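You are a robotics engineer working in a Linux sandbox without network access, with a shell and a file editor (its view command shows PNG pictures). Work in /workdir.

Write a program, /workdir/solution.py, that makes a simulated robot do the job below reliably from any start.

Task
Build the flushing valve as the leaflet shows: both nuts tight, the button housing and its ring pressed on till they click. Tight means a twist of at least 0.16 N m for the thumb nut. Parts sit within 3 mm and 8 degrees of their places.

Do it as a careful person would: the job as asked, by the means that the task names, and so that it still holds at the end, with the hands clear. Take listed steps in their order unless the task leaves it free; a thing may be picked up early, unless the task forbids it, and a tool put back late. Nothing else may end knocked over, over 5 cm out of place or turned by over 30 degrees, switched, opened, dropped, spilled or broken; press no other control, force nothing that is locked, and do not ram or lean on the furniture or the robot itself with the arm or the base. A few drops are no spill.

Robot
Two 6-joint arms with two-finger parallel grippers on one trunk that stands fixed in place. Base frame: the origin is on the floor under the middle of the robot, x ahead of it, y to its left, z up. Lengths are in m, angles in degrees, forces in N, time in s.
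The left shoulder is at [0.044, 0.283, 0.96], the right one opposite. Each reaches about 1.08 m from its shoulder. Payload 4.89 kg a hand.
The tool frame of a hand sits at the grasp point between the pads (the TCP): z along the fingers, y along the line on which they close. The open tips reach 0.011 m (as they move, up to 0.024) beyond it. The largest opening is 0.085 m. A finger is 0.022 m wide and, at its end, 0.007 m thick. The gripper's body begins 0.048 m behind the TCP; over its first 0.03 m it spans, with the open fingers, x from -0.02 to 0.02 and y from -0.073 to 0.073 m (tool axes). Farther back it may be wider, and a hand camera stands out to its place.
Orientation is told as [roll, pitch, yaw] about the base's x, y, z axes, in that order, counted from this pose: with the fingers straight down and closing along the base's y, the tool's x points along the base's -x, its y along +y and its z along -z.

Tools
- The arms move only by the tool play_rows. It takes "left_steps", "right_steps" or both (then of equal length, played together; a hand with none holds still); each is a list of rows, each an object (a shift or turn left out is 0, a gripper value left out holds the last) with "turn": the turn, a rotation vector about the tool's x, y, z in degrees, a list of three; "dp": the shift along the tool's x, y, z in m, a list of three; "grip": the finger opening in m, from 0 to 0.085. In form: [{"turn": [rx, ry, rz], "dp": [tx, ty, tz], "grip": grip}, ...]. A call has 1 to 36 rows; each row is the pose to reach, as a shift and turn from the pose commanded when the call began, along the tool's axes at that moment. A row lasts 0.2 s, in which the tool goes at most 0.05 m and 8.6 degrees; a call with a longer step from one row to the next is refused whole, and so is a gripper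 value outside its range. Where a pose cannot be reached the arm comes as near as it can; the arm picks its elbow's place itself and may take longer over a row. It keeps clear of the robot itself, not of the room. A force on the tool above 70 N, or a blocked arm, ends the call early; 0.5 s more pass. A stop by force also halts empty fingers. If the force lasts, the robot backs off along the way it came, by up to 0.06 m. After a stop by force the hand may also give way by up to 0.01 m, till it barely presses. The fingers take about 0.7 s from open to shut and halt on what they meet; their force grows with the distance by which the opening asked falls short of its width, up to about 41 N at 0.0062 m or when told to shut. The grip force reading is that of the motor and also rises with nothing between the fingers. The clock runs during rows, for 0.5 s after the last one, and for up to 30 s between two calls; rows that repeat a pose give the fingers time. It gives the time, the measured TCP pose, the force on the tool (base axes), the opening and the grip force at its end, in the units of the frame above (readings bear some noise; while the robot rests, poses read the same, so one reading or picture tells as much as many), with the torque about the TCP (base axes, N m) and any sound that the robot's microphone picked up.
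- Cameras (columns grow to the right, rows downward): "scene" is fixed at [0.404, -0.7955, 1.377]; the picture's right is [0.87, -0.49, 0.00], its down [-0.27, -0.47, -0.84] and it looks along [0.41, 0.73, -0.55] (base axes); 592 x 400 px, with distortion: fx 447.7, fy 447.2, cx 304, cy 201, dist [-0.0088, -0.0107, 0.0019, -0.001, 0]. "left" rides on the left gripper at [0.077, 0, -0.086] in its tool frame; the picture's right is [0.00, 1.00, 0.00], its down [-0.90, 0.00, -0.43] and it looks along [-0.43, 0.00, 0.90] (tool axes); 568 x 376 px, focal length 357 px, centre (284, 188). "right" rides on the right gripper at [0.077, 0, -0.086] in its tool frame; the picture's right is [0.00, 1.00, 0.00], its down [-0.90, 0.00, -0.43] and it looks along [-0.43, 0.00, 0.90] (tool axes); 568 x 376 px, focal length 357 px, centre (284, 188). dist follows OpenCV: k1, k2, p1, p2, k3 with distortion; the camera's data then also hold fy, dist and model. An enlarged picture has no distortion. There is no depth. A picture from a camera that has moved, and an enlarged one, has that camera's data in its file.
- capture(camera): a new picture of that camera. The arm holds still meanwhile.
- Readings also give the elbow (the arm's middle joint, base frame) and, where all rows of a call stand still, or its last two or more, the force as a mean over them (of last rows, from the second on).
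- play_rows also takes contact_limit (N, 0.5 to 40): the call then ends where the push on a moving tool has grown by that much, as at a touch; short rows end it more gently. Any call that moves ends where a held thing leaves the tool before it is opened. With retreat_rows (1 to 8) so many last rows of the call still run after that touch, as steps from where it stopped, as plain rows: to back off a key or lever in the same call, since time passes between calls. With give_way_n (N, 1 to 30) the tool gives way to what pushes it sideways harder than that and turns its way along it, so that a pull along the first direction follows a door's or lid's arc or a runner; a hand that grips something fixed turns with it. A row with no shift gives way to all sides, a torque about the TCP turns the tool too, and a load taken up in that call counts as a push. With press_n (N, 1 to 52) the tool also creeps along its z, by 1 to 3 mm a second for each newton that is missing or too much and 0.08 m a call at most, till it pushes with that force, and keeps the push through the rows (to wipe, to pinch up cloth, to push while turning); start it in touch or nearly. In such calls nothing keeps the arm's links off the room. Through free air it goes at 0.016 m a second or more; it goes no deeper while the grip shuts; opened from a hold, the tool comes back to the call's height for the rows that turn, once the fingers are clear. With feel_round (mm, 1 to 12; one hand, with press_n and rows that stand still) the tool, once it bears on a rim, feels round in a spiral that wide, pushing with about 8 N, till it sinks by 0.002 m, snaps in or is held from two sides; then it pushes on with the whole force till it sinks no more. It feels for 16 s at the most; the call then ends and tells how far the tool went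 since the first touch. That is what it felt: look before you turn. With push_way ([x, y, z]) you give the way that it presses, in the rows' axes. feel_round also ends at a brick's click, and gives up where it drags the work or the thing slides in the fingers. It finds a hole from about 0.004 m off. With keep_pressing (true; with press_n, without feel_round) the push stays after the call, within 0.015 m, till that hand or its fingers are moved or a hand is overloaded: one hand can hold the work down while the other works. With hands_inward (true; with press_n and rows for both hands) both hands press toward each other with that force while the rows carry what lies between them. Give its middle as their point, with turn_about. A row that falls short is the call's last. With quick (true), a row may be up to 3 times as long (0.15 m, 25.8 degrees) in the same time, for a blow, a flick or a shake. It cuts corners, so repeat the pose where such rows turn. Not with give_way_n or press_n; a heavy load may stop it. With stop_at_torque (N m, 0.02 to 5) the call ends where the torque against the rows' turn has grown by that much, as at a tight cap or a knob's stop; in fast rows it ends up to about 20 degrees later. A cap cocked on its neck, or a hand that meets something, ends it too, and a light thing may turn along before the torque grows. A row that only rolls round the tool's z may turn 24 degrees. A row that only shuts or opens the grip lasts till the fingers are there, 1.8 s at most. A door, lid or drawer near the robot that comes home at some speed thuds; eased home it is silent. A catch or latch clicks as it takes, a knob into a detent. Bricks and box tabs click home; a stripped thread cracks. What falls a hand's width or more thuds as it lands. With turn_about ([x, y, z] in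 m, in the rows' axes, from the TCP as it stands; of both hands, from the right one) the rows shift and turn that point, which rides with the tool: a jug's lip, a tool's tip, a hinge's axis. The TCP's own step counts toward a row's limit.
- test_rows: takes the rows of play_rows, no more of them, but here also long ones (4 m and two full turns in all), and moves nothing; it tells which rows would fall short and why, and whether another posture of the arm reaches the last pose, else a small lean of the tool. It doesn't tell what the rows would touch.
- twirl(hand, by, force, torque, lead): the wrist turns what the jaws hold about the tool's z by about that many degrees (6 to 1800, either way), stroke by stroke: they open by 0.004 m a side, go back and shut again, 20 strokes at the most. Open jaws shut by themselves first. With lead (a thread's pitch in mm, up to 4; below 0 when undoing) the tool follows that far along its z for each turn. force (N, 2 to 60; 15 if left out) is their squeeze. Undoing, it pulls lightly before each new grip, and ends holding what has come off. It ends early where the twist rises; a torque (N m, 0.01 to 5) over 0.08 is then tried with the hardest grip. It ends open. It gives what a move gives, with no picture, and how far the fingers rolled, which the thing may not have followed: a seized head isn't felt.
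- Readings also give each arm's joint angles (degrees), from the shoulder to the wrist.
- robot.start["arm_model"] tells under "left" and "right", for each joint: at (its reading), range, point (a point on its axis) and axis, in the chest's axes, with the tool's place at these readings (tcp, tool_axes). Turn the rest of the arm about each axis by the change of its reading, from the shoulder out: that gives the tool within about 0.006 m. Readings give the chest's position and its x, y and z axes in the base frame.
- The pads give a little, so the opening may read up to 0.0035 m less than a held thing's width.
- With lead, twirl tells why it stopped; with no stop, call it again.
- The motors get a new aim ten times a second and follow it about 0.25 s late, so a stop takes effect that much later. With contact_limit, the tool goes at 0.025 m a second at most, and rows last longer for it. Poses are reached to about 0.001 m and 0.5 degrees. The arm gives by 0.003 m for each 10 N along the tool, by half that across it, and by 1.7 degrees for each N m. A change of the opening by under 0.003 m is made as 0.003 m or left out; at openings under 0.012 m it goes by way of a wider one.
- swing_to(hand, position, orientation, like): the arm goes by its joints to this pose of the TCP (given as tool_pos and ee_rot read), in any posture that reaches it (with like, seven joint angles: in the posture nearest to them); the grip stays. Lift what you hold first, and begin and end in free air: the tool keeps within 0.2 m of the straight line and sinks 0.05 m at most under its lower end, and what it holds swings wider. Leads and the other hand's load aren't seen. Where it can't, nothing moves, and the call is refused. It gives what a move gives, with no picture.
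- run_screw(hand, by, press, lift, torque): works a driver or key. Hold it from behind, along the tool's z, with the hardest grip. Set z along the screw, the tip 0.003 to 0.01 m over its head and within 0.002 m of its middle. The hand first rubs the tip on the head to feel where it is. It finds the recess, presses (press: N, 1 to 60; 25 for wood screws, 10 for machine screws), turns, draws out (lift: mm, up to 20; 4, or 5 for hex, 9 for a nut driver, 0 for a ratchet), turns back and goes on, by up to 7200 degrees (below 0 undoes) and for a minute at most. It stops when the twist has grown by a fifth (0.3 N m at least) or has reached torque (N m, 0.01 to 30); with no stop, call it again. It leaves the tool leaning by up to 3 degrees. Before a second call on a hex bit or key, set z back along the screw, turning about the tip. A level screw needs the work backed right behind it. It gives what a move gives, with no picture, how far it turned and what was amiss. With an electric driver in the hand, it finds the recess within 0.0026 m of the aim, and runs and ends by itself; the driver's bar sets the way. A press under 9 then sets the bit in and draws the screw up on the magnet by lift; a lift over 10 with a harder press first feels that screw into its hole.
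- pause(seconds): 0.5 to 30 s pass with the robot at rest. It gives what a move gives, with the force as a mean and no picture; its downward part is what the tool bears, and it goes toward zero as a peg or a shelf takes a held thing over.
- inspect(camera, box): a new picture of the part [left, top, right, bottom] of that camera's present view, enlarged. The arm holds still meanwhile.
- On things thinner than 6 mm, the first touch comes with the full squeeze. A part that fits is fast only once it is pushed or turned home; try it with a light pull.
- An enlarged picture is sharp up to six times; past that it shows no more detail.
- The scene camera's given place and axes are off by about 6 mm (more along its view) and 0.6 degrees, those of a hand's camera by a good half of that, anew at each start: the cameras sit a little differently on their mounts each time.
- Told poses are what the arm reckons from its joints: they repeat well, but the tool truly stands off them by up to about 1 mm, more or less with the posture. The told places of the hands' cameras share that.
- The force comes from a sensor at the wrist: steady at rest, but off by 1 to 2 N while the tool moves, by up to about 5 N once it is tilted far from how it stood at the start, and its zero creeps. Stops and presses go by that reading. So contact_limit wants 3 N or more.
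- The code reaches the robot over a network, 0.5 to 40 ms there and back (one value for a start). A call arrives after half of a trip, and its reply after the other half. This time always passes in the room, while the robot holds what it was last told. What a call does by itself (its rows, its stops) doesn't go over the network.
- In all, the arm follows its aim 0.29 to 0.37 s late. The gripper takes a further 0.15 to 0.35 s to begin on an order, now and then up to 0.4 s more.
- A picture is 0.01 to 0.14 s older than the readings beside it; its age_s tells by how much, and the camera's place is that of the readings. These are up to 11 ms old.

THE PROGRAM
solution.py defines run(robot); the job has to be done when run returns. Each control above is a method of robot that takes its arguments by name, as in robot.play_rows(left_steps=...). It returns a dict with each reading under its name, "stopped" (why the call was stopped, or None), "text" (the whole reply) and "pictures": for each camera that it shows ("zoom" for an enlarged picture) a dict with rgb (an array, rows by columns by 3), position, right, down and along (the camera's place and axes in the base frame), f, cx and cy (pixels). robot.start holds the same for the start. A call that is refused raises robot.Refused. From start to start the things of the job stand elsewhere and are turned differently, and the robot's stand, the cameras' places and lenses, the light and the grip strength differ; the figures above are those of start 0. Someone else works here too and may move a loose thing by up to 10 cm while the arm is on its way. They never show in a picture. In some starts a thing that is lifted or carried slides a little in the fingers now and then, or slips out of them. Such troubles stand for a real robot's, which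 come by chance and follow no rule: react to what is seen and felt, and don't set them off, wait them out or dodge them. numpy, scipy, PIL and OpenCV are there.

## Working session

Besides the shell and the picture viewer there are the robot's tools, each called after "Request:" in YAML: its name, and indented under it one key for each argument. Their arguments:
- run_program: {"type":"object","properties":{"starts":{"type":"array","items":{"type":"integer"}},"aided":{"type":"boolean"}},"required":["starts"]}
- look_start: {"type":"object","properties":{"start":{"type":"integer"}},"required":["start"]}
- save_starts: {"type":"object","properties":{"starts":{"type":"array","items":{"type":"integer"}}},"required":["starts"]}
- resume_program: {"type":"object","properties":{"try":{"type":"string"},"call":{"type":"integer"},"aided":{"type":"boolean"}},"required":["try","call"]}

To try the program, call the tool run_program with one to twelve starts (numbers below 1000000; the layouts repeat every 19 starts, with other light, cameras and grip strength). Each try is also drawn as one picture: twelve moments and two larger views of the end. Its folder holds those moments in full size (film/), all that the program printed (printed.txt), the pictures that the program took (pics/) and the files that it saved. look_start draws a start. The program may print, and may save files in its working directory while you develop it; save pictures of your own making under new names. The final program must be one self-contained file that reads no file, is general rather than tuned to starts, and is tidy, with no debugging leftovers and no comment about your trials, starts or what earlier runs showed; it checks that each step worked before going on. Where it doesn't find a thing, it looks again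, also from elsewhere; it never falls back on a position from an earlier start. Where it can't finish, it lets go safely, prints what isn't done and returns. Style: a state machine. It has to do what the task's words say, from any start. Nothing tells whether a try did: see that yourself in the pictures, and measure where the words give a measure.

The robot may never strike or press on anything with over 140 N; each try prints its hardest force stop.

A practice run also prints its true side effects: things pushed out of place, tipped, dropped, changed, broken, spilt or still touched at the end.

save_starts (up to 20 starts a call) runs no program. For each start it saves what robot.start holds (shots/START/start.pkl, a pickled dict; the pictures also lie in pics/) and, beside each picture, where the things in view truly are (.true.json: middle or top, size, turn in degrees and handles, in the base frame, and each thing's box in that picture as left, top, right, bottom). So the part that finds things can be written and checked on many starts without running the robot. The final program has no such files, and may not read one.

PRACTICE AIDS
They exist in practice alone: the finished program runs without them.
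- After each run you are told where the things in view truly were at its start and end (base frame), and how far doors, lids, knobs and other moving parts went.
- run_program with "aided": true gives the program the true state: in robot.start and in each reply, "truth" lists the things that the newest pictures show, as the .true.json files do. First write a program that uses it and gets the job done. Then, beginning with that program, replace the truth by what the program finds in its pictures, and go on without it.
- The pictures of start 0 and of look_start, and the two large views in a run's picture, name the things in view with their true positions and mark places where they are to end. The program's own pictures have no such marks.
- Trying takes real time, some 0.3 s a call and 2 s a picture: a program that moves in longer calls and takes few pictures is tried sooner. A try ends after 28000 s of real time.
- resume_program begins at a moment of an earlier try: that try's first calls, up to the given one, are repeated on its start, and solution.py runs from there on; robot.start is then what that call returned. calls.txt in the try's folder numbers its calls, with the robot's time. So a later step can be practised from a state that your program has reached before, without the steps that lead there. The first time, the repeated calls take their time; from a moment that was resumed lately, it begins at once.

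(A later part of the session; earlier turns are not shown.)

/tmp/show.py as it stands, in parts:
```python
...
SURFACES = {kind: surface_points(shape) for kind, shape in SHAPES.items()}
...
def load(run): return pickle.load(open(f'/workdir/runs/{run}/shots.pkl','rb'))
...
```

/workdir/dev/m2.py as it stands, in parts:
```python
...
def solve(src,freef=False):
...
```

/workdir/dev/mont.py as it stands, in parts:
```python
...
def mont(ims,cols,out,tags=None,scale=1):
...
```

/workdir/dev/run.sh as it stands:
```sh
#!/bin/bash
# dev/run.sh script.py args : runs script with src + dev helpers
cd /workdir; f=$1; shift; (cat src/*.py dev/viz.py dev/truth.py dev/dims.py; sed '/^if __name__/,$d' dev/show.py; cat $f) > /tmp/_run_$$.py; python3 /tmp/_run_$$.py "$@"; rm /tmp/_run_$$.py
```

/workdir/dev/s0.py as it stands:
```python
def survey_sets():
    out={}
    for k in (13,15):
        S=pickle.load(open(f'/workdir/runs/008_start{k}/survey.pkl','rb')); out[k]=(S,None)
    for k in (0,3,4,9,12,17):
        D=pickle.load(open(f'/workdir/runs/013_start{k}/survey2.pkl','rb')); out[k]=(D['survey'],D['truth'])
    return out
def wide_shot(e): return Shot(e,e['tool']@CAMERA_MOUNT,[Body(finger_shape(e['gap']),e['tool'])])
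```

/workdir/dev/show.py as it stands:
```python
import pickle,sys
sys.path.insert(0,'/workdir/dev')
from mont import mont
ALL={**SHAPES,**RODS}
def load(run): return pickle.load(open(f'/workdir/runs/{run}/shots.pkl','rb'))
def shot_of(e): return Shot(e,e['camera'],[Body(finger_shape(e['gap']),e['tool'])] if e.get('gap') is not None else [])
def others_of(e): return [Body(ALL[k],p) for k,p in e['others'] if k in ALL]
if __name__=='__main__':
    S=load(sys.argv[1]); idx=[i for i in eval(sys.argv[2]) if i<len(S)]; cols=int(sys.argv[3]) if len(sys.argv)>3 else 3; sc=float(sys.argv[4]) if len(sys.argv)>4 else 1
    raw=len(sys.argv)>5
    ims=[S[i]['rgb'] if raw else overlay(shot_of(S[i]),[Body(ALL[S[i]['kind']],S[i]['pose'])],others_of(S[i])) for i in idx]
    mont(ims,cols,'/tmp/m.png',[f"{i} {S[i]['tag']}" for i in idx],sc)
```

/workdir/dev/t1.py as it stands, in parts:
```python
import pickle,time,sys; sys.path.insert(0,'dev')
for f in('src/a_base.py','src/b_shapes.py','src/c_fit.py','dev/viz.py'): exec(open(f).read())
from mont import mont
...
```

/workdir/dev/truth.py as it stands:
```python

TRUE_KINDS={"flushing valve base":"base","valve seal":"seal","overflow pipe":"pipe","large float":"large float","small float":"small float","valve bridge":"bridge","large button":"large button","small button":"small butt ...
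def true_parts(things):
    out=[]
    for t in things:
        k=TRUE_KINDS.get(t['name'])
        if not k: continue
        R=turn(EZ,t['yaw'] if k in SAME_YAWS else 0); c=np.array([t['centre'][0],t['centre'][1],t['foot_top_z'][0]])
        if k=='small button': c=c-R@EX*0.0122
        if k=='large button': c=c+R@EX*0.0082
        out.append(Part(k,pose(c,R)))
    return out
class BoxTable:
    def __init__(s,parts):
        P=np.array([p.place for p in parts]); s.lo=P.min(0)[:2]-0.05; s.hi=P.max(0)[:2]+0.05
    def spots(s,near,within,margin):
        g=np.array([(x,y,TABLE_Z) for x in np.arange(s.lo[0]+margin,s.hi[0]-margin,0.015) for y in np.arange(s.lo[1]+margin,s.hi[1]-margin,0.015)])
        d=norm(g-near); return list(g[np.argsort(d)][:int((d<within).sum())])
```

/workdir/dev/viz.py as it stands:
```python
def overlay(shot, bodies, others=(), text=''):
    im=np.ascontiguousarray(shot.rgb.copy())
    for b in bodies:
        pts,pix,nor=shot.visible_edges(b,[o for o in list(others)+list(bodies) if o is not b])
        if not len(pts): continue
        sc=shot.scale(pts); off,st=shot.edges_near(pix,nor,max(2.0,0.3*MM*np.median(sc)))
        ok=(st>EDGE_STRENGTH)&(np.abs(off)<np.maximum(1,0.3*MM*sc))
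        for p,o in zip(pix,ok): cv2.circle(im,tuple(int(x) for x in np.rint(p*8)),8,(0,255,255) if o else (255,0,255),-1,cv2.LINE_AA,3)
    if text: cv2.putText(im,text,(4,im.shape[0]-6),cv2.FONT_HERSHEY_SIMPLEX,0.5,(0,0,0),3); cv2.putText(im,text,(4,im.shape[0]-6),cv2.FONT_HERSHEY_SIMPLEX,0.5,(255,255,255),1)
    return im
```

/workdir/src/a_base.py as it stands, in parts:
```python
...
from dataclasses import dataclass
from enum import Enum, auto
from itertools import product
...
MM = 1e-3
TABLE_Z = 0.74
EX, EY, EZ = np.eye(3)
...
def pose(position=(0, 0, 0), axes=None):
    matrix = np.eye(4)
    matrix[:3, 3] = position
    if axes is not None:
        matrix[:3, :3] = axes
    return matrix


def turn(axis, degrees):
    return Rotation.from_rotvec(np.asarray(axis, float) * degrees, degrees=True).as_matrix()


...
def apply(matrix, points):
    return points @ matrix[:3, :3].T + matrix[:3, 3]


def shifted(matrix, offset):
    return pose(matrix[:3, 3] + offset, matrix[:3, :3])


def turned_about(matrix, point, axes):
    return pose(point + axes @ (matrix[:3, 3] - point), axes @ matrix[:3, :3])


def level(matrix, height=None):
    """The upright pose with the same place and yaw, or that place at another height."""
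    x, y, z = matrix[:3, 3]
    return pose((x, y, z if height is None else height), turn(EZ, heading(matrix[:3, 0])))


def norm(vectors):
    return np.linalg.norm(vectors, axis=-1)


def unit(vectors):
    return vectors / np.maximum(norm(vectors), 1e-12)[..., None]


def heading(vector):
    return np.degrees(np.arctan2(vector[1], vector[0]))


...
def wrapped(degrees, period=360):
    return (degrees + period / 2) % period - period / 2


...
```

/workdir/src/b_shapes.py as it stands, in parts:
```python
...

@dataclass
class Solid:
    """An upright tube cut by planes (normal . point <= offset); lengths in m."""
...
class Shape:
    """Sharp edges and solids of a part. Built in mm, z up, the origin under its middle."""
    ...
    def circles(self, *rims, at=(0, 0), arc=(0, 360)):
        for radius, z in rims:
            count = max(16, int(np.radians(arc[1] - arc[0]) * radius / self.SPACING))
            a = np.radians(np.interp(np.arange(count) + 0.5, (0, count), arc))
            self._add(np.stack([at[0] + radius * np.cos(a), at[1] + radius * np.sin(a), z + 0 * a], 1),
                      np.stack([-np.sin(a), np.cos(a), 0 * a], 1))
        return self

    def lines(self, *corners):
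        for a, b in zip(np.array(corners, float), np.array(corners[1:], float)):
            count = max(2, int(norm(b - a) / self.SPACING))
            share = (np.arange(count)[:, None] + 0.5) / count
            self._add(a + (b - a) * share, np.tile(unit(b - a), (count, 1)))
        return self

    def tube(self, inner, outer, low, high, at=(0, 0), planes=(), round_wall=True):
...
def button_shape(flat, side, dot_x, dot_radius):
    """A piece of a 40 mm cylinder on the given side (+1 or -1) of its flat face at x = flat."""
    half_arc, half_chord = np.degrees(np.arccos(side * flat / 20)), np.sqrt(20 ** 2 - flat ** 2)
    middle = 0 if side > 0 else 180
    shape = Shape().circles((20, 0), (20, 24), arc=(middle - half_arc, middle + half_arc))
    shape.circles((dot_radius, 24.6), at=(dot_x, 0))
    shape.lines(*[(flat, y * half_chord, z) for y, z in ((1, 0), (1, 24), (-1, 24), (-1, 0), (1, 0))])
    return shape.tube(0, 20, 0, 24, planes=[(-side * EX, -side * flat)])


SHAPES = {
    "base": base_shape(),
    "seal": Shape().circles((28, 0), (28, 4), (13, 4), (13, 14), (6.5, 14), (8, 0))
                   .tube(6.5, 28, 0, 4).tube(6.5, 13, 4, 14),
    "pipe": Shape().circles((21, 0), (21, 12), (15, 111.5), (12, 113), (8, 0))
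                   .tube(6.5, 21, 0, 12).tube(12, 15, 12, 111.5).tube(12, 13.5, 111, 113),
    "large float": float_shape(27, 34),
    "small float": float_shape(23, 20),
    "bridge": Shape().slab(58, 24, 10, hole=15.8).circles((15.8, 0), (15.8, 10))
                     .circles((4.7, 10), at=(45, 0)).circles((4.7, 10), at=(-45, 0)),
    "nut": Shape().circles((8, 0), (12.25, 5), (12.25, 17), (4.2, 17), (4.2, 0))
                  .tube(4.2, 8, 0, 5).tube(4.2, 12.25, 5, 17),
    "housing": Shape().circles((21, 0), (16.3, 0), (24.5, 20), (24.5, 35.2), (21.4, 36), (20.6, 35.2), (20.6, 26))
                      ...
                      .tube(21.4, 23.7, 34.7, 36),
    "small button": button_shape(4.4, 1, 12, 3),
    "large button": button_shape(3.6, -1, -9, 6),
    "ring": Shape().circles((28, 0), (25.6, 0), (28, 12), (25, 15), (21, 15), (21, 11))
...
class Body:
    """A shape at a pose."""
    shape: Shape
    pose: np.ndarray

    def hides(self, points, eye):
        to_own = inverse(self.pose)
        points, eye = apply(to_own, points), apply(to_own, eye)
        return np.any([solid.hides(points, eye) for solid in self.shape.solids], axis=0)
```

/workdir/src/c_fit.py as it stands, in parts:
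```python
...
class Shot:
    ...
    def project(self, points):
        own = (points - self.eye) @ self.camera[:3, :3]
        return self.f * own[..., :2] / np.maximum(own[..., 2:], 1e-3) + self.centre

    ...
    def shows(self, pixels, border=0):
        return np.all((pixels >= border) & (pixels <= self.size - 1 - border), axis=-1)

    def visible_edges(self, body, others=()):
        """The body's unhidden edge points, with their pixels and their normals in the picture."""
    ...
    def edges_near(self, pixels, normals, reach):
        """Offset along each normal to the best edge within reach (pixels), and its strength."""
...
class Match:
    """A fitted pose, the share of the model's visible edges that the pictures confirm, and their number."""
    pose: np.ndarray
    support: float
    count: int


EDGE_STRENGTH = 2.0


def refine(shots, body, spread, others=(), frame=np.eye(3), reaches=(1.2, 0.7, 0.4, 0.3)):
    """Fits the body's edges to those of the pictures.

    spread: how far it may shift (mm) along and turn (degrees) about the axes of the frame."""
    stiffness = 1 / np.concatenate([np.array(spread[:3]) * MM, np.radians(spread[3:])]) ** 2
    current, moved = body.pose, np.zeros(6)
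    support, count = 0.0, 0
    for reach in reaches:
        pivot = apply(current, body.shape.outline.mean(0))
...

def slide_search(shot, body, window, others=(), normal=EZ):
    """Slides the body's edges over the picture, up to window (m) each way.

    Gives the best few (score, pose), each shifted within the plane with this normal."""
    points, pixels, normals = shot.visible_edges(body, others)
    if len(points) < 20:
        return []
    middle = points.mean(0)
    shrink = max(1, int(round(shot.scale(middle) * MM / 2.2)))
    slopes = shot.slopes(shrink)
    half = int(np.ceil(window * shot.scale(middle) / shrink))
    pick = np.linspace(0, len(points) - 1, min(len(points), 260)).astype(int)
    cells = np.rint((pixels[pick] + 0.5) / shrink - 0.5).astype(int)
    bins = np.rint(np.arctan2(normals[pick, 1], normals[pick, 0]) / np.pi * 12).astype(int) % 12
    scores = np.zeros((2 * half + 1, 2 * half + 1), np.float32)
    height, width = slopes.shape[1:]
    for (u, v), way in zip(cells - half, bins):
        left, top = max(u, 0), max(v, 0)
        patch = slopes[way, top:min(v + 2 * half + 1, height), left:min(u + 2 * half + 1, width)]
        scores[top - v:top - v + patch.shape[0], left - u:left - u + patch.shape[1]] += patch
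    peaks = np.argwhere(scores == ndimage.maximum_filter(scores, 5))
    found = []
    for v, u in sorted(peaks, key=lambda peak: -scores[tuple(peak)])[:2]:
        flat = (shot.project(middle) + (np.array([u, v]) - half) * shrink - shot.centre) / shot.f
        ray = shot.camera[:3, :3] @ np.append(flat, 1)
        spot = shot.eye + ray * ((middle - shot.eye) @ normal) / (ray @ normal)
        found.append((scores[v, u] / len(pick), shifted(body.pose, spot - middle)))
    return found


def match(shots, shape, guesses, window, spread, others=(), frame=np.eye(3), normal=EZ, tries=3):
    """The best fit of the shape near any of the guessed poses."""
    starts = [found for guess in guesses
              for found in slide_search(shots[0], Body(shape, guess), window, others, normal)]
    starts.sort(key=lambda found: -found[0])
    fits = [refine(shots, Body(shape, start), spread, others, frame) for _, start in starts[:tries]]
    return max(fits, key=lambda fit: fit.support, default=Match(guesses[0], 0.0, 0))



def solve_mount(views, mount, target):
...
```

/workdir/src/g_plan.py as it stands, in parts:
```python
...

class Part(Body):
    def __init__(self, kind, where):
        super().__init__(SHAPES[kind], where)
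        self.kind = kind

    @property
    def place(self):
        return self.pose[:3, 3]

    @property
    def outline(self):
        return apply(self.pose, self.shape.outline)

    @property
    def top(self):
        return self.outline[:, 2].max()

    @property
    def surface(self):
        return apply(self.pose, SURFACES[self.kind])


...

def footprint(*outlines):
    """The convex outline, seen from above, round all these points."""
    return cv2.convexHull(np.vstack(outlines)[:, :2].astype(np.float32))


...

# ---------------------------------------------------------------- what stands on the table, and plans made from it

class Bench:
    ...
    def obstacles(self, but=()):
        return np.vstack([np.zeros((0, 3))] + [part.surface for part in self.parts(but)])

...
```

View /tmp/m.png

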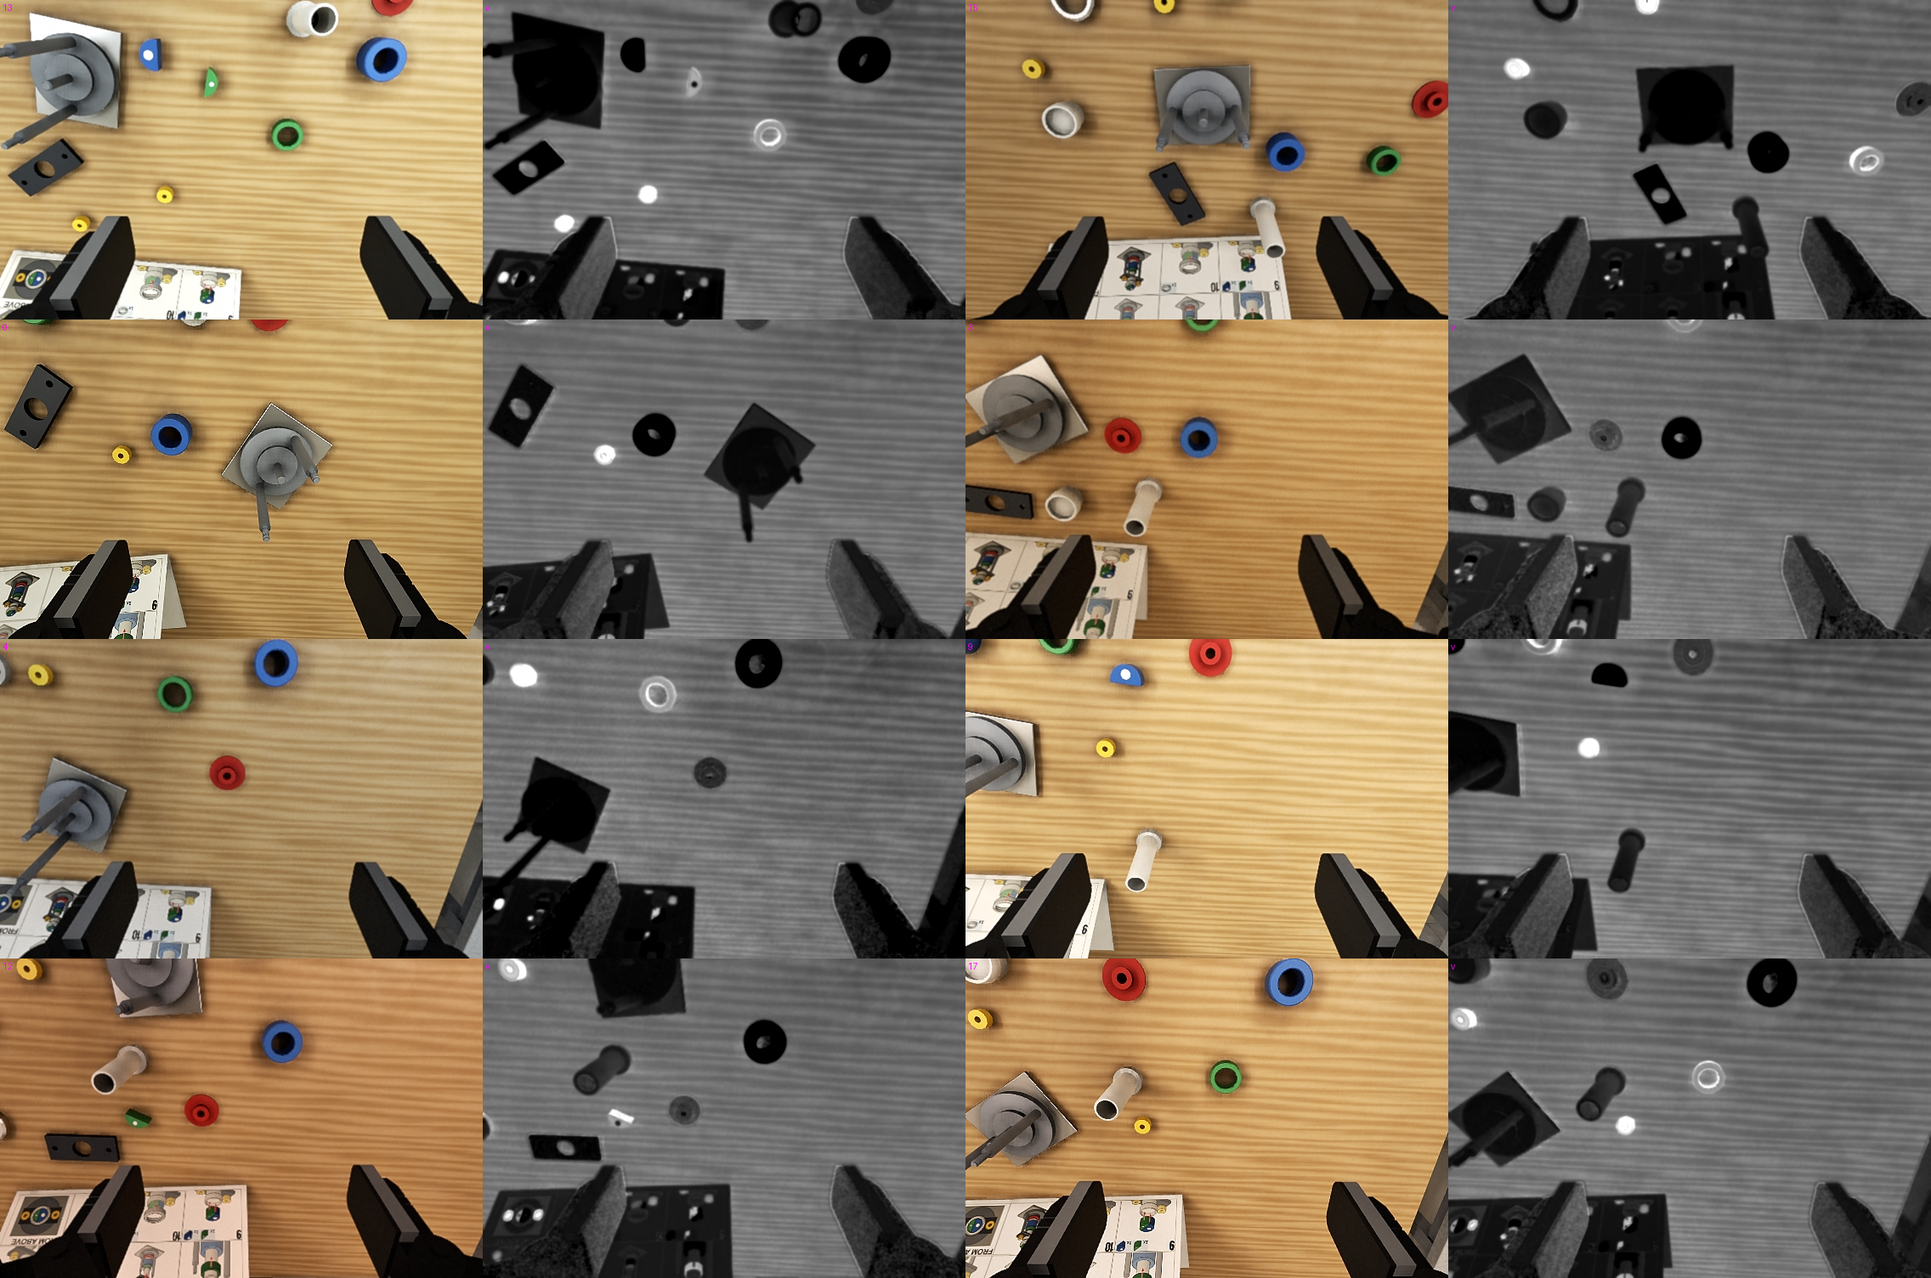

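```bash
cd /workdir; python3 - <<'E'
import re
def sub(f,a,b,n=1):
    s=open(f).read(); assert s.count(a)>=1,(f,a); open(f,'w').write(s.replace(a,b) if n==0 else s.replace(a,b,n))
f='src/b_shapes.py'
sub(f,'''    half_arc, half_chord = np.degrees(np.arccos(side * flat / 20)), np.sqrt(20 ** 2 - flat ** 2)
    middle = 0 if side > 0 else 180
    shape = Shape().circles((20, 0), (20, 24), arc=(middle - half_arc, middle + half_arc))
    shape.circles((dot_radius, 24.6), at=(dot_x, 0))
    shape.lines(*[(flat, y * half_chord, z) for y, z in ((1, 0), (1, 24), (-1, 24), (-1, 0), (1, 0))])
    return shape.tube(0, 20, 0, 24, planes=[(-side * EX, -side * flat)])
''','''    radius, height, middle = 19.9, 23.8, 0 if side > 0 else 180
    half_arc, half_chord = np.degrees(np.arccos(side * flat / radius)), np.sqrt(radius ** 2 - flat ** 2)
    shape = Shape().circles((radius, 0), (radius, height), arc=(middle - half_arc, middle + half_arc))
    shape.circles((dot_radius, height + 0.6), at=(dot_x, 0))
    shape.lines(*[(flat, y * half_chord, z * height) for y, z in ((1, 0), (1, 1), (-1, 1), (-1, 0), (1, 0))])
    return shape.tube(0, radius, 0, height, planes=[(-side * EX, -side * flat)])
''')
sub(f,'button_shape(4.4, 1, 12, 3)','button_shape(4.5, 1, 12.2, 3)')
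sub(f,'button_shape(3.6, -1, -9, 6)','button_shape(3.5, -1, -8.3, 6)')
sub(f,'''circles((21, 0), (21, 12), (15, 111.5), (12, 113), (8, 0))
                   .tube(6.5, 21, 0, 12).tube(12, 15, 12, 111.5).tube(12, 13.5, 111, 113)''','''circles((21.1, 0), (21.1, 11.5), (15.1, 111.5), (12.1, 113), (8, 0))
                   .tube(6.5, 21.1, 0, 11.5).tube(12.1, 15.1, 11.5, 111.5).tube(12.1, 13.5, 111, 113)''')
sub(f,'hole=15.8).circles((15.8, 0), (15.8, 10))','hole=16).circles((16, 0), (16, 10))')
sub(f,'(12.25, 5), (12.25, 17)','(12.3, 4.8), (12.3, 17)')
sub(f,'.tube(4.2, 8, 0, 5).tube(4.2, 12.25, 5, 17)','.tube(4.2, 8, 0, 4.8).tube(4.2, 12.3, 4.8, 17)')

f='src/c_fit.py'
sub(f,'''    """A fitted pose, the share of the model's visible edges that the pictures confirm, and their number."""
    pose: np.ndarray
    support: float
    count: int
''','''    """A fitted pose, the share of the model's visible edges that the picture confirms, and the line of sight."""
    pose: np.ndarray
    support: float = 0.0
    sight: np.ndarray = None

    def standing_at(self, height):
        """The upright pose at a known height on the line of sight; a picture tells distance poorly."""
        return level(shifted(self.pose, self.sight * (height - self.pose[2, 3]) / self.sight[2]))
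''')
s=open(f).read()
a=s.index('def refine('); b=s.index('def slide_search(')
s=s[:a]+'''def refine(shot, body, spread, others=(), frame=np.eye(3)):
    """Fits the body's edges to those of the picture.

    spread: how far it may shift (mm) along and turn (degrees) about the axes of the frame."""
    stiffness = 1 / np.concatenate([np.array(spread[:3]) * MM, np.radians(spread[3:])]) ** 2
    current, moved = body.pose, np.zeros(6)
    for reach in np.array([1.2, 0.7, 0.4, 0.3]) * MM:
        pivot = apply(current, body.shape.outline.mean(0))
        points, pixels, normals = shot.visible_edges(Body(body.shape, current), others)
        if len(points) < FEWEST_EDGES:
            return Match(body.pose)
        scale = shot.scale(points)
        offsets, strengths = shot.edges_near(pixels, normals, max(2.0, reach * np.median(scale)))
        depthward = -((pixels - shot.centre) * normals).sum(1) / shot.f
        sideways = np.column_stack([normals, depthward]) @ shot.camera[:3, :3].T
        slopes = np.hstack([sideways @ frame, np.cross(points - pivot, sideways) @ frame])
        misses, weights, step = offsets / scale, np.clip(strengths / EDGE_STRENGTH - 0.7, 0, 1), np.zeros(6)
        for _ in range(6):
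            trust = weights / (1 + ((misses - slopes @ step) / (0.4 * reach)) ** 2) / (0.6 * MM) ** 2
            step = np.linalg.solve(slopes.T * trust @ slopes + np.diag(stiffness),
                                   slopes.T @ (trust * misses) - stiffness * moved)
        moved += step
        current = shifted(turned_about(current, pivot, Rotation.from_rotvec(frame @ step[3:]).as_matrix()),
                          frame @ step[:3])
    confirmed = (strengths > EDGE_STRENGTH) & (np.abs(offsets) < np.maximum(1.0, reach * scale))
    return Match(current, confirmed.mean(), unit(np.average(points, 0, weights + 1e-6) - shot.eye))


'''+s[b:]
s=s.replace('EDGE_STRENGTH = 2.0\n','EDGE_STRENGTH, FEWEST_EDGES = 2.0, 20\n').replace('if len(points) < 20:','if len(points) < FEWEST_EDGES:')
s=s.replace('def match(shots, shape','def match(shot, shape').replace('slide_search(shots[0],','slide_search(shot,').replace('refine(shots, Body','refine(shot, Body').replace('default=Match(guesses[0], 0.0, 0))\n\n\n','default=Match(guesses[0]))\n\n')
open(f,'w').write(s)
E
cat > src/f_survey.py <<'E'

# ---------------------------------------------------------------- finding things on the table

class Colour(IntEnum):
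    UNSEEN, WOOD, PLAIN, RED, GREEN, BLUE, YELLOW = range(7)


COLOURS = {"base": Colour.PLAIN, "seal": Colour.RED, "pipe": Colour.PLAIN, "large float": Colour.BLUE,
           "small float": Colour.GREEN, "bridge": Colour.PLAIN, "nut": Colour.YELLOW, "housing": Colour.PLAIN,
           "small button": Colour.GREEN, "large button": Colour.BLUE, "ring": Colour.PLAIN}
# The turn after which a part looks the same again; the others are round.
PERIODS = {"base": 180, "bridge": 180, "small button": 360, "large button": 360}


class Part(Body):
    def __init__(self, kind, where):
        super().__init__(SHAPES[kind], where)
        self.kind = kind

    @property
    def place(self):
        return self.pose[:3, 3]

    @property
    def top(self):
        return self.outline[:, 2].max()

    @property
    def surface(self):
        return apply(self.pose, SURFACES[self.kind])


def footprint(*outlines):
    """The convex outline, seen from above, round all these points."""
    return cv2.convexHull(np.vstack(outlines)[:, :2].astype(np.float32))


def distance_from(area, points):
    return min(-cv2.pointPolygonTest(area, (float(x), float(y)), True) for x, y in footprint(points)[:, 0])


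def evenly(points, count):
    return points[np.linspace(0, len(points) - 1, min(count, len(points))).astype(int)]


class View:
    """A wide picture of the table with its pixels sorted by colour, as against the colour of the wood."""

    def __init__(self, shot):
        self.shot = shot
        red, green, blue = cv2.split(cv2.GaussianBlur(shot.rgb.astype(np.float32), (0, 0), 1.0) + 8)
        redness, yellowness = np.log(red / green), np.log(green / blue)
        woody = (redness > 0.03) & (yellowness > 0.2) & (green > 60)
        woody |= not woody.any()
        redness, yellowness, light = (a - np.median(a[woody]) for a in (redness, yellowness, np.log(green)))
        self.colours = np.select(
            [redness > 0.45, (redness < -0.55) & (yellowness < -0.5), redness < -0.55, yellowness > 0.3,
             (yellowness < -0.15) | (light < -1)],
            [Colour.RED, Colour.BLUE, Colour.GREEN, Colour.YELLOW, Colour.PLAIN], Colour.WOOD).astype(np.uint8)
        for body in shot.blockers:
            self.blot_out(body)

    def blot_out(self, body):
        """Marks what the body covers as unseen."""
        for solid in body.shape.solids:
            pixels = self.shot.project(apply(body.pose, solid.outline))
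            hull = cv2.convexHull(np.rint(np.clip(pixels, -9999, 9999)).astype(np.int32))
            cv2.fillConvexPoly(self.colours, hull, Colour.UNSEEN)
            cv2.polylines(self.colours, [hull], True, Colour.UNSEEN, 7)

    def colours_at(self, points):
        pixels = np.rint(self.shot.project(points)).astype(int)
        inside = self.shot.shows(pixels)
        return self.colours[pixels[..., 1] * inside, pixels[..., 0] * inside] * inside

    def likeness(self, kind, axes, spots):
        """How well the colours suit the part at each spot: its own colour on it, and wood all round."""
        own = SURFACES[kind] @ axes.T
        rim = evenly(footprint(own)[:, 0], 16)
        rim = np.vstack([rim, (rim + np.roll(rim, 1, 0)) / 2])
        rim = np.column_stack([rim + 0.008 * unit(rim - rim.mean(0)), 0 * rim[:, 0]])
        on, round_it = (self.colours_at(spots[:, None] + points) for points in (evenly(own, 50), rim))
        return (on == COLOURS[kind]).mean(1) * np.sqrt((round_it == Colour.WOOD).mean(1))

    def likely(self, kind, spots):
        """The best few (likeness, pose) for the part."""
        middle = SURFACES[kind].mean(0)
        spots = spots[ndimage.binary_dilation(self.colours_at(spots + middle[2] * EZ) == COLOURS[kind], iterations=5)]
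        found = []
        for yaw in range(0, PERIODS.get(kind, 1), 20) if len(spots) else ():
            axes = turn(EZ, yaw)
            places = spots - axes @ middle * [1, 1, 0]
            marks = self.likeness(kind, axes, places)
            found += [(marks[i], spots[i], pose(places[i], axes)) for i in np.flatnonzero(marks > 0.4)]
        best = []
        for mark, spot, where in sorted(found, key=lambda entry: -entry[0]):
            if all(norm(spot - other) > 0.04 for _, other, _ in best):
                best.append((mark, spot, where))
        return [(mark, where) for mark, _, where in best[:3]]


class Table:
    """A map of where the views show bare wood, and of the large things, like the leaflet, that stand on it."""
    CELL = 0.005
    GRID = np.stack(np.meshgrid(np.arange(0.45, 1.30, CELL), np.arange(-0.85, 0.85, CELL), TABLE_Z, indexing="ij"), -1)[:, :, 0]

    def __init__(self, views, parts):
        for view, part in product(views, parts):
            view.blot_out(part)
        seen = np.array([view.colours_at(self.GRID) for view in views])
        wood = ndimage.binary_opening((seen == Colour.WOOD).sum(0) > (seen > Colour.WOOD).sum(0), iterations=2)
        top = np.zeros(wood.shape, np.uint8)
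        cv2.fillConvexPoly(top, cv2.convexHull(np.argwhere(wood)[:, ::-1].astype(np.int32)), 1)
        other = ndimage.binary_opening((seen > Colour.WOOD).any(0) & ~wood & (top > 0), iterations=2)
        self.room = ndimage.distance_transform_edt((top > 0) & ~other) * self.CELL
        large = ndimage.binary_opening(other, np.ones((13, 13)))
        sides = self.GRID[large & ~ndimage.binary_erosion(large)][::2]
        self.obstacles = np.vstack([sides + z * EZ for z in np.arange(0.01, 0.3, 0.02)])

    def spots(self, near, within, margin):
        """Spots with this much of the table round them, the nearest first."""
        spots = self.GRID[::3, ::3][self.room[::3, ::3] > margin]
        distances = norm((spots - near)[:, :2])
        return list(spots[np.argsort(distances)][:(distances < within).sum()])
E
sed -i 's/^from enum import Enum, auto/from enum import Enum, IntEnum, auto/' src/a_base.py
python3 - <<'E'
f='/workdir/src/g_plan.py'; s=open(f).read()
a=s.index('class Part(Body):'); b=s.index('@dataclass\nclass Hold')
s=s[:a]+s[b:]
a=s.index('def footprint('); b=s.index('# ---------------------------------------------------------------- what stands')
s=s[:a]+s[b:]
open(f,'w').write(s)
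f='/workdir/src/b_shapes.py'; s=open(f).read()
s=s.replace('''    pose: np.ndarray

    def hides(self, points, eye):
        to_own''','''    pose: np.ndarray

    @property
    def outline(self):
        return apply(self.pose, self.shape.outline)

    def hides(self, points, eye):
        to_own''')
open(f,'w').write(s)
E
cat dev/s0.py - > dev/s2.py <<'E'
import time,json,glob
def layout(k):
    seen=[]
    for f in glob.glob(f'/workdir/shots/{k}/pics/*.true.json'):
        for t in json.load(open(f))['things']:
            if not any(t['name']==u['name'] and t['centre']==u['centre'] for u in seen): seen.append(t)
    return true_parts(seen)
PAL=np.array([(0,0,0),(120,90,50),(220,220,220),(255,0,0),(0,200,0),(0,0,255),(255,255,0)],np.uint8)
ims=[]
for k,(S,T) in survey_sets().items():
    P=layout(k); t0=time.time(); V=[View(wide_shot(e)) for e in S]; best={}; false={}
    ims.append(PAL[V[2].colours])
    for v in V:
        for kind in SHAPES:
            for mark,w in v.likely(kind,Table.GRID):
                hit=[p for p in P if p.kind==kind and norm(p.place-w[:3,3])<0.02]
                if hit:
                    dy=wrapped(heading(w[:3,0])-heading(hit[0].pose[:3,0]),PERIODS.get(kind,1e-3))
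                    best.setdefault(id(hit[0]),[]).append((round(mark,2),round(norm(hit[0].place-w[:3,3])/MM),round(dy)))
                else:
                    near=min(P,key=lambda p:norm(p.place-w[:3,3])); nk=near.kind if norm(near.place-w[:3,3])<0.07 else '-'
                    false[kind[:7],nk[:7]]=max(false.get((kind[:7],nk[:7]),0),round(mark,2))
    print(k,f'{time.time()-t0:.1f}s',' '.join(f"{p.kind[0]+p.kind.split()[-1][:3]}:{len(best.get(id(p),[]))}x{'%.2f/%d/%d'%max(best.get(id(p),[(0,0,0)]))}" for p in P))
    print('    false',' '.join(f'{a}@{b}={m:.2f}' for (a,b),m in false.items() if m>0.6))
    tb=Table(V,P); im=np.repeat(np.clip(tb.room*2000,0,200).astype(np.uint8)[...,None],3,2); im[tb.room>0]+=50
    ij=np.rint((tb.obstacles[:,:2]-Table.GRID[0,0,:2])/Table.CELL).astype(int); im[ij[:,0],ij[:,1]]=(255,0,0)
    ims.append(cv2.resize(im,None,fx=1.67,fy=1.67,interpolation=cv2.INTER_NEAREST))
mont(ims,4,'/tmp/m.png',None,0.75)
E
dev/run.sh dev/s2.py
```

```text
13 14.4s bbas:4x0.84/1/-8 ssea:2x0.84/4/0 ppip:4x0.87/8/0 lflo:4x0.52/8/0 sflo:5x0.65/12/0 bbri:1x0.70/3/-1 lbut:1x0.42/4/-6 sbut:5x0.60/3/-19 nnut:4x0.83/8/0 nnut:3x0.87/3/0 hhou:3x0.78/1/0 rrin:0x0.00/0/0
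    false base@-=0.65 pipe@-=0.76 bridge@-=0.74 housing@pipe=0.79 housing@-=0.69 large b@large f=0.66 ring@pipe=0.62 ring@-=0.64 small b@small f=0.85 base@base=0.68 pipe@bridge=0.75 bridge@base=0.83 housing@bridge=0.80 housing@base=0.76 ring@bridge=0.67 ring@base=0.66 pipe@large b=0.75 pipe@base=0.69 housing@ring=0.66 ring@housing=0.78
15 11.7s bbas:2x0.88/6/-12 ssea:4x0.84/6/0 ppip:2x0.83/2/0 lflo:3x0.54/9/0 sflo:3x0.65/4/0 bbri:1x0.64/12/-26 lbut:2x0.48/6/-77 sbut:1x0.48/2/18 nnut:4x0.94/4/0 nnut:5x0.88/3/0 hhou:4x0.81/7/0 rrin:2x0.66/5/0
    false base@-=0.76 base@base=0.84 pipe@-=0.76 pipe@base=0.67 bridge@base=0.88 bridge@-=0.81 housing@base=0.73 small b@small f=0.79 ring@base=0.70 ring@-=0.64 pipe@bridge=0.65 housing@bridge=0.78 large b@large f=0.70 ring@bridge=0.69 housing@pipe=0.76 ring@housing=0.80 ring@pipe=0.63 housing@ring=0.69
0 11.7s bbas:3x0.85/11/-7 ssea:3x0.90/8/0 ppip:2x0.88/3/0 lflo:3x0.53/12/0 sflo:3x0.70/0/0 bbri:3x0.77/11/0 lbut:1x0.43/16/-139 sbut:2x0.68/8/-29 nnut:4x0.90/1/0 nnut:3x0.98/2/0 hhou:3x0.81/1/0 rrin:2x0.66/14/0
    false base@-=0.71 pipe@-=0.78 bridge@-=0.74 housing@-=0.72 large b@large f=0.71 ring@-=0.67 base@base=0.71 pipe@base=0.76 bridge@base=0.84 housing@base=0.75 ring@base=0.66 housing@bridge=0.81 ring@bridge=0.72 pipe@bridge=0.75 bridge@bridge=0.75 housing@pipe=0.79 small b@small f=0.77 ring@housing=0.92
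3 13.7s bbas:4x0.88/7/7 ssea:4x0.84/7/0 ppip:3x0.88/6/0 lflo:5x0.50/10/0 sflo:3x0.57/3/0 bbri:2x0.74/3/-1 lbut:0x0.00/0/0 sbut:2x0.58/17/-152 nnut:4x0.88/4/0 nnut:2x0.94/2/0 hhou:4x0.78/2/0 rrin:2x0.66/4/0
    false base@-=0.73 pipe@-=0.77 bridge@-=0.77 housing@-=0.69 small b@small f=0.77 large b@large f=0.73 ring@-=0.67 base@base=0.71 pipe@seal=0.73 bridge@base=0.80 housing@pipe=0.78 housing@base=0.74 ring@housing=0.85 ring@base=0.70 ring@bridge=0.70 pipe@base=0.76 pipe@pipe=0.67 ring@pipe=0.61 housing@small b=0.72 base@small b=0.64 pipe@small b=0.75 housing@ring=0.74 housing@bridge=0.73 pipe@housing=0.78 pipe@bridge=0.71
4 12.3s bbas:3x0.83/6/8 ssea:5x0.86/6/0 ppip:5x0.88/6/0 lflo:5x0.52/12/0 sflo:4x0.70/3/0 bbri:1x0.67/7/-9 lbut:3x0.49/10/39 sbut:1x0.60/10/-29 nnut:2x0.86/10/0 nnut:5x0.94/4/0 hhou:2x0.88/8/0 rrin:0x0.00/0/0
    false base@-=0.74 pipe@-=0.78 bridge@-=0.77 housing@-=0.76 small b@small f=0.75 large b@large f=0.70 ring@-=0.68 base@base=0.77 bridge@base=0.88 housing@base=0.75 ring@base=0.68 housing@pipe=0.77 ring@pipe=0.63 pipe@bridge=0.73 pipe@housing=0.68 housing@bridge=0.85 small b@small b=0.64 ring@housing=0.76 ring@bridge=0.71 pipe@base=0.63
9 11.5s bbas:3x0.85/17/21 ssea:6x0.92/7/0 ppip:1x0.88/3/0 lflo:2x0.47/4/0 sflo:2x0.60/4/0 bbri:1x0.70/1/-10 lbut:0x0.00/0/0 sbut:3x0.60/5/29 nnut:4x0.94/2/0 nnut:2x0.90/2/0 hhou:3x0.78/5/0 rrin:0x0.00/0/0
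    false base@-=0.71 pipe@-=0.76 bridge@-=0.77 housing@-=0.73 ring@-=0.66 base@base=0.74 pipe@base=0.76 bridge@base=0.83 housing@pipe=0.79 housing@base=0.75 ring@base=0.69 ring@pipe=0.63 pipe@pipe=0.73 small b@small f=0.73 housing@ring=0.63 ring@housing=0.75 ring@bridge=0.65 pipe@housing=0.70 housing@bridge=0.74
12 12.0s bbas:2x0.96/3/-4 ssea:5x0.84/5/0 ppip:3x0.88/2/0 lflo:5x0.61/6/0 sflo:3x0.68/3/0 bbri:2x0.77/6/-8 lbut:4x0.56/6/25 sbut:4x0.55/18/-173 nnut:5x0.88/3/0 nnut:4x0.90/5/0 hhou:3x0.78/7/0 rrin:0x0.00/0/0
    false base@-=0.74 pipe@-=0.73 bridge@-=0.76 housing@-=0.68 small b@small f=0.79 large b@large f=0.73 ring@-=0.66 bridge@base=0.83 housing@pipe=0.76 housing@base=0.71 housing@bridge=0.73 ring@bridge=0.71 ring@base=0.64 base@base=0.66 pipe@base=0.72 ring@housing=0.82 housing@ring=0.64 pipe@bridge=0.68
17 12.7s bbas:4x0.90/8/-1 ssea:4x0.88/4/0 ppip:3x0.90/4/0 lflo:2x0.46/10/0 sflo:5x0.70/13/0 bbri:1x0.60/5/0 lbut:1x0.41/9/-15 sbut:2x0.61/13/-33 nnut:4x0.85/8/0 nnut:6x0.98/3/0 hhou:3x0.81/1/0 rrin:1x0.58/11/0
    false base@-=0.69 pipe@-=0.78 bridge@-=0.71 housing@-=0.76 small b@small f=0.77 ring@-=0.70 base@base=0.70 pipe@base=0.74 bridge@base=0.78 housing@pipe=0.79 housing@base=0.73 ring@base=0.69 pipe@housing=0.65 ring@housing=0.84 pipe@bridge=0.81 housing@bridge=0.78 ring@bridge=0.73
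```

View /tmp/m.png

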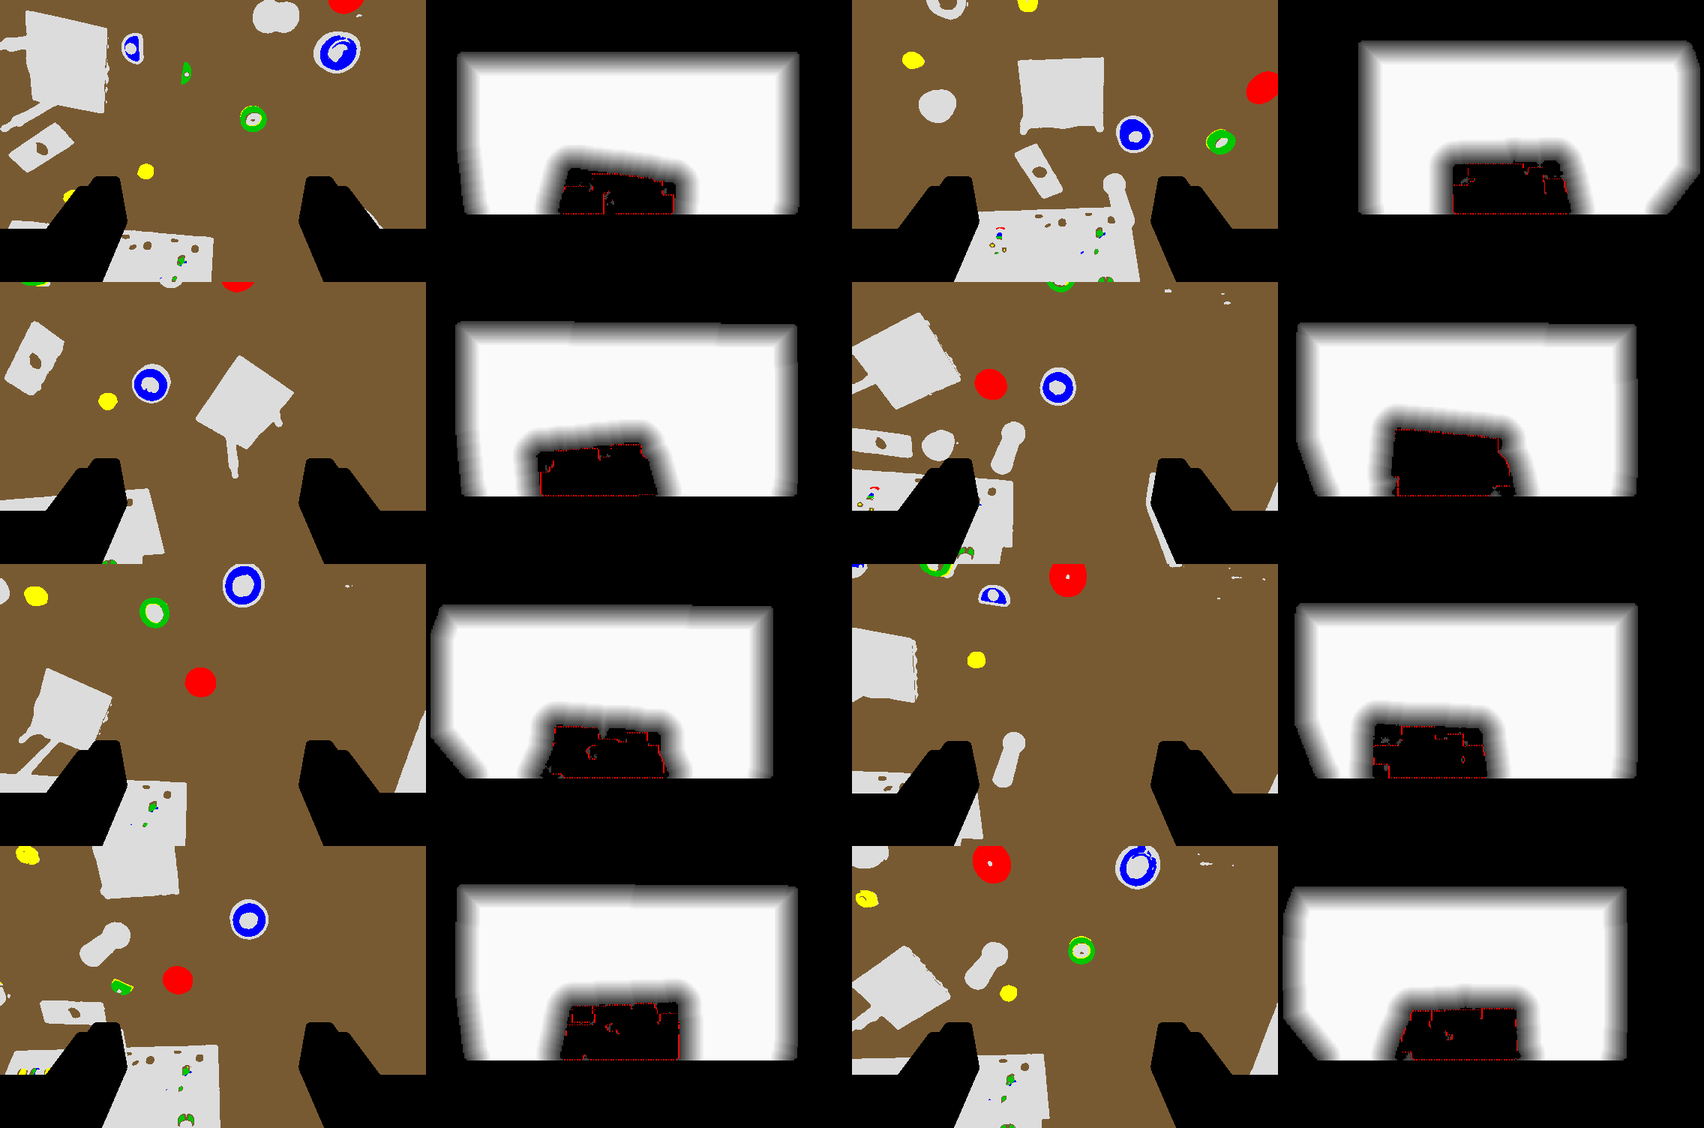

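```bash
cd /workdir; ls src; python3 - <<'E'
f='src/f_survey.py'; s=open(f).read()
a=s.index('    def likeness('); b=s.index('class Table:')
s=s[:a]+'''    def likeness(self, kind, axes, spots):
        """How well the colours suit the part at each spot: its own colour on it, and wood all round it."""
        own = SURFACES[kind] @ axes.T
        rim = footprint(own)[:, 0]
        rim = evenly(np.vstack([np.linspace(a, b, 1 + int(norm(b - a) / MM)) for a, b in zip(rim, np.roll(rim, 1, 0))]), 24)
        outward = unit(rim - rim.mean(0))
        far_side = (spots - self.shot.eye)[:, :2] @ outward.T > 0
        rim = spots[:, None] + np.pad(rim + 0.009 * outward, ((0, 0), (0, 1))) + far_side[..., None] * own[:, 2].max() * EZ
        on, round_it = self.colours_at(spots[:, None] + evenly(own, 50)), self.colours_at(rim)
        tinted = np.minimum(1, (on == COLOURS[kind]).mean(1) / (0.8 if COLOURS[kind] == Colour.PLAIN else 0.3))
        return tinted * (on > Colour.WOOD).mean(1) * (round_it == Colour.WOOD).mean(1)

    def likely(self, kind):
        """The best few (likeness, part) of this kind."""
        middle = SURFACES[kind].mean(0)
        spots = Table.GRID[ndimage.binary_dilation(self.colours_at(Table.GRID + middle[2] * EZ) == COLOURS[kind], iterations=4)]
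        found = []
        for yaw in range(0, PERIODS.get(kind, 1), 20) if len(spots) else ():
            axes = turn(EZ, yaw)
            places = spots - axes @ middle * [1, 1, 0]
            marks = self.likeness(kind, axes, places)
            found += [(marks[i], spots[i], pose(places[i], axes)) for i in np.flatnonzero(marks > 0.5)]
        best = []
        for mark, spot, where in sorted(found, key=lambda entry: -entry[0]):
            if all(norm(spot - other) > 0.04 for _, other, _ in best):
                best.append((mark, spot, where))
        return [(mark, Part(kind, where)) for mark, _, where in best[:3]]


'''+s[b:]
open(f,'w').write(s)
f='dev/s2.py'; s=open(f).read()
s=s.replace("for mark,w in v.likely(kind,Table.GRID):\n","for mark,w in v.likely(kind):\n                w=w.pose\n").replace("if m>0.6","if m>0.7")
open(f,'w').write(s)
E
dev/run.sh dev/s2.py
```

```text
a_base.py
b_shapes.py
c_fit.py
d_hand.py
e_arm.py
f_survey.py
g_plan.py
h_job.py
13 7.6s bbas:2x0.88/6/-8 ssea:2x0.84/4/0 ppip:4x1.00/8/0 lflo:4x1.00/1/0 sflo:5x0.78/7/0 bbri:3x0.68/8/-1 lbut:4x0.96/14/-166 sbut:5x0.78/8/1 nnut:4x0.98/4/0 nnut:3x1.00/3/0 hhou:3x0.96/1/0 rrin:0x0.00/0/0
    false small b@small f=0.86 pipe@bridge=0.90 housing@bridge=0.79 housing@ring=0.76 ring@housing=0.92 pipe@housing=0.72 base@base=0.77
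15 7.6s bbas:1x0.80/6/8 ssea:4x0.84/6/0 ppip:1x0.65/2/0 lflo:4x1.00/4/0 sflo:3x0.80/4/0 bbri:3x0.60/9/-6 lbut:2x1.00/1/3 sbut:3x0.73/3/18 nnut:2x0.94/4/0 nnut:5x0.98/4/0 hhou:4x0.96/2/0 rrin:2x0.61/5/0
    false pipe@base=0.86 small b@small f=0.86 housing@bridge=0.77 base@base=0.84 ring@housing=0.90 pipe@housing=0.82 housing@ring=0.76
0 6.9s bbas:3x0.92/10/13 ssea:3x0.90/8/0 ppip:2x0.94/6/0 lflo:3x1.00/10/0 sflo:3x0.84/5/0 bbri:5x0.79/7/0 lbut:3x1.00/1/1 sbut:3x0.78/8/-9 nnut:4x1.00/6/0 nnut:3x0.98/2/0 hhou:3x1.00/5/0 rrin:2x0.58/3/0
    false pipe@base=0.88 base@base=0.80 housing@bridge=0.86 ring@bridge=0.73 pipe@bridge=0.90 housing@pipe=0.73 small b@small f=0.82 ring@housing=0.92 housing@-=0.74
3 8.2s bbas:2x0.68/7/7 ssea:4x0.84/7/0 ppip:3x0.88/5/0 lflo:5x1.00/6/0 sflo:3x0.80/4/0 bbri:3x0.68/3/-1 lbut:3x0.98/5/-10 sbut:1x0.68/17/-152 nnut:4x0.92/4/0 nnut:2x0.94/2/0 hhou:4x0.96/2/0 rrin:2x0.54/4/0
    false small b@small f=0.84 pipe@base=0.88 housing@bridge=0.79 ring@housing=0.92 ring@bridge=0.72 housing@ring=0.72 base@base=0.84
4 7.5s bbas:1x0.52/14/8 ssea:5x0.86/4/0 ppip:3x0.98/6/0 lflo:5x1.00/8/0 sflo:4x0.78/4/0 bbri:3x0.63/7/-9 lbut:3x1.00/5/-1 sbut:3x0.74/10/-29 nnut:2x0.92/9/0 nnut:5x0.98/9/0 hhou:2x1.00/4/0 rrin:1x0.51/5/0
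    false pipe@base=0.86 small b@small f=0.83 housing@pipe=0.80 pipe@housing=0.84 pipe@bridge=0.82 housing@bridge=0.79 ring@housing=0.84 ring@bridge=0.77
9 7.4s bbas:1x0.60/4/1 ssea:5x0.92/7/0 ppip:1x1.00/3/0 lflo:3x0.98/3/0 sflo:2x0.70/6/0 bbri:2x0.59/9/-10 lbut:3x0.92/14/168 sbut:3x0.66/9/-31 nnut:4x1.00/2/0 nnut:2x0.92/3/0 hhou:3x0.98/3/0 rrin:0x0.00/0/0
    false pipe@base=0.84 small b@small f=0.82 pipe@-=0.75 pipe@housing=0.78 housing@bridge=0.86 ring@housing=0.86 base@base=0.90
12 7.1s bbas:1x0.64/6/-4 ssea:4x0.84/5/0 ppip:3x0.96/2/0 lflo:5x1.00/5/0 sflo:3x0.84/3/0 bbri:4x0.66/6/-8 lbut:5x1.00/8/5 sbut:5x0.80/5/-13 nnut:5x0.92/7/0 nnut:4x1.00/5/0 hhou:3x0.96/8/0 rrin:1x0.53/4/0
    false small b@small f=0.88 ring@large f=0.72 housing@bridge=0.80 base@base=0.74 ring@housing=0.88 housing@ring=0.72
17 7.8s bbas:1x0.61/4/-1 ssea:4x0.88/4/0 ppip:3x0.98/4/0 lflo:4x1.00/7/0 sflo:5x0.82/8/0 bbri:2x0.65/6/0 lbut:2x0.94/1/5 sbut:2x0.76/19/167 nnut:4x0.98/8/0 nnut:6x1.00/3/0 hhou:3x0.98/1/0 rrin:0x0.00/0/0
    false small b@small f=0.83 pipe@base=0.83 housing@pipe=0.72 ring@housing=0.84 pipe@bridge=0.74 housing@bridge=0.82 base@base=0.72
```

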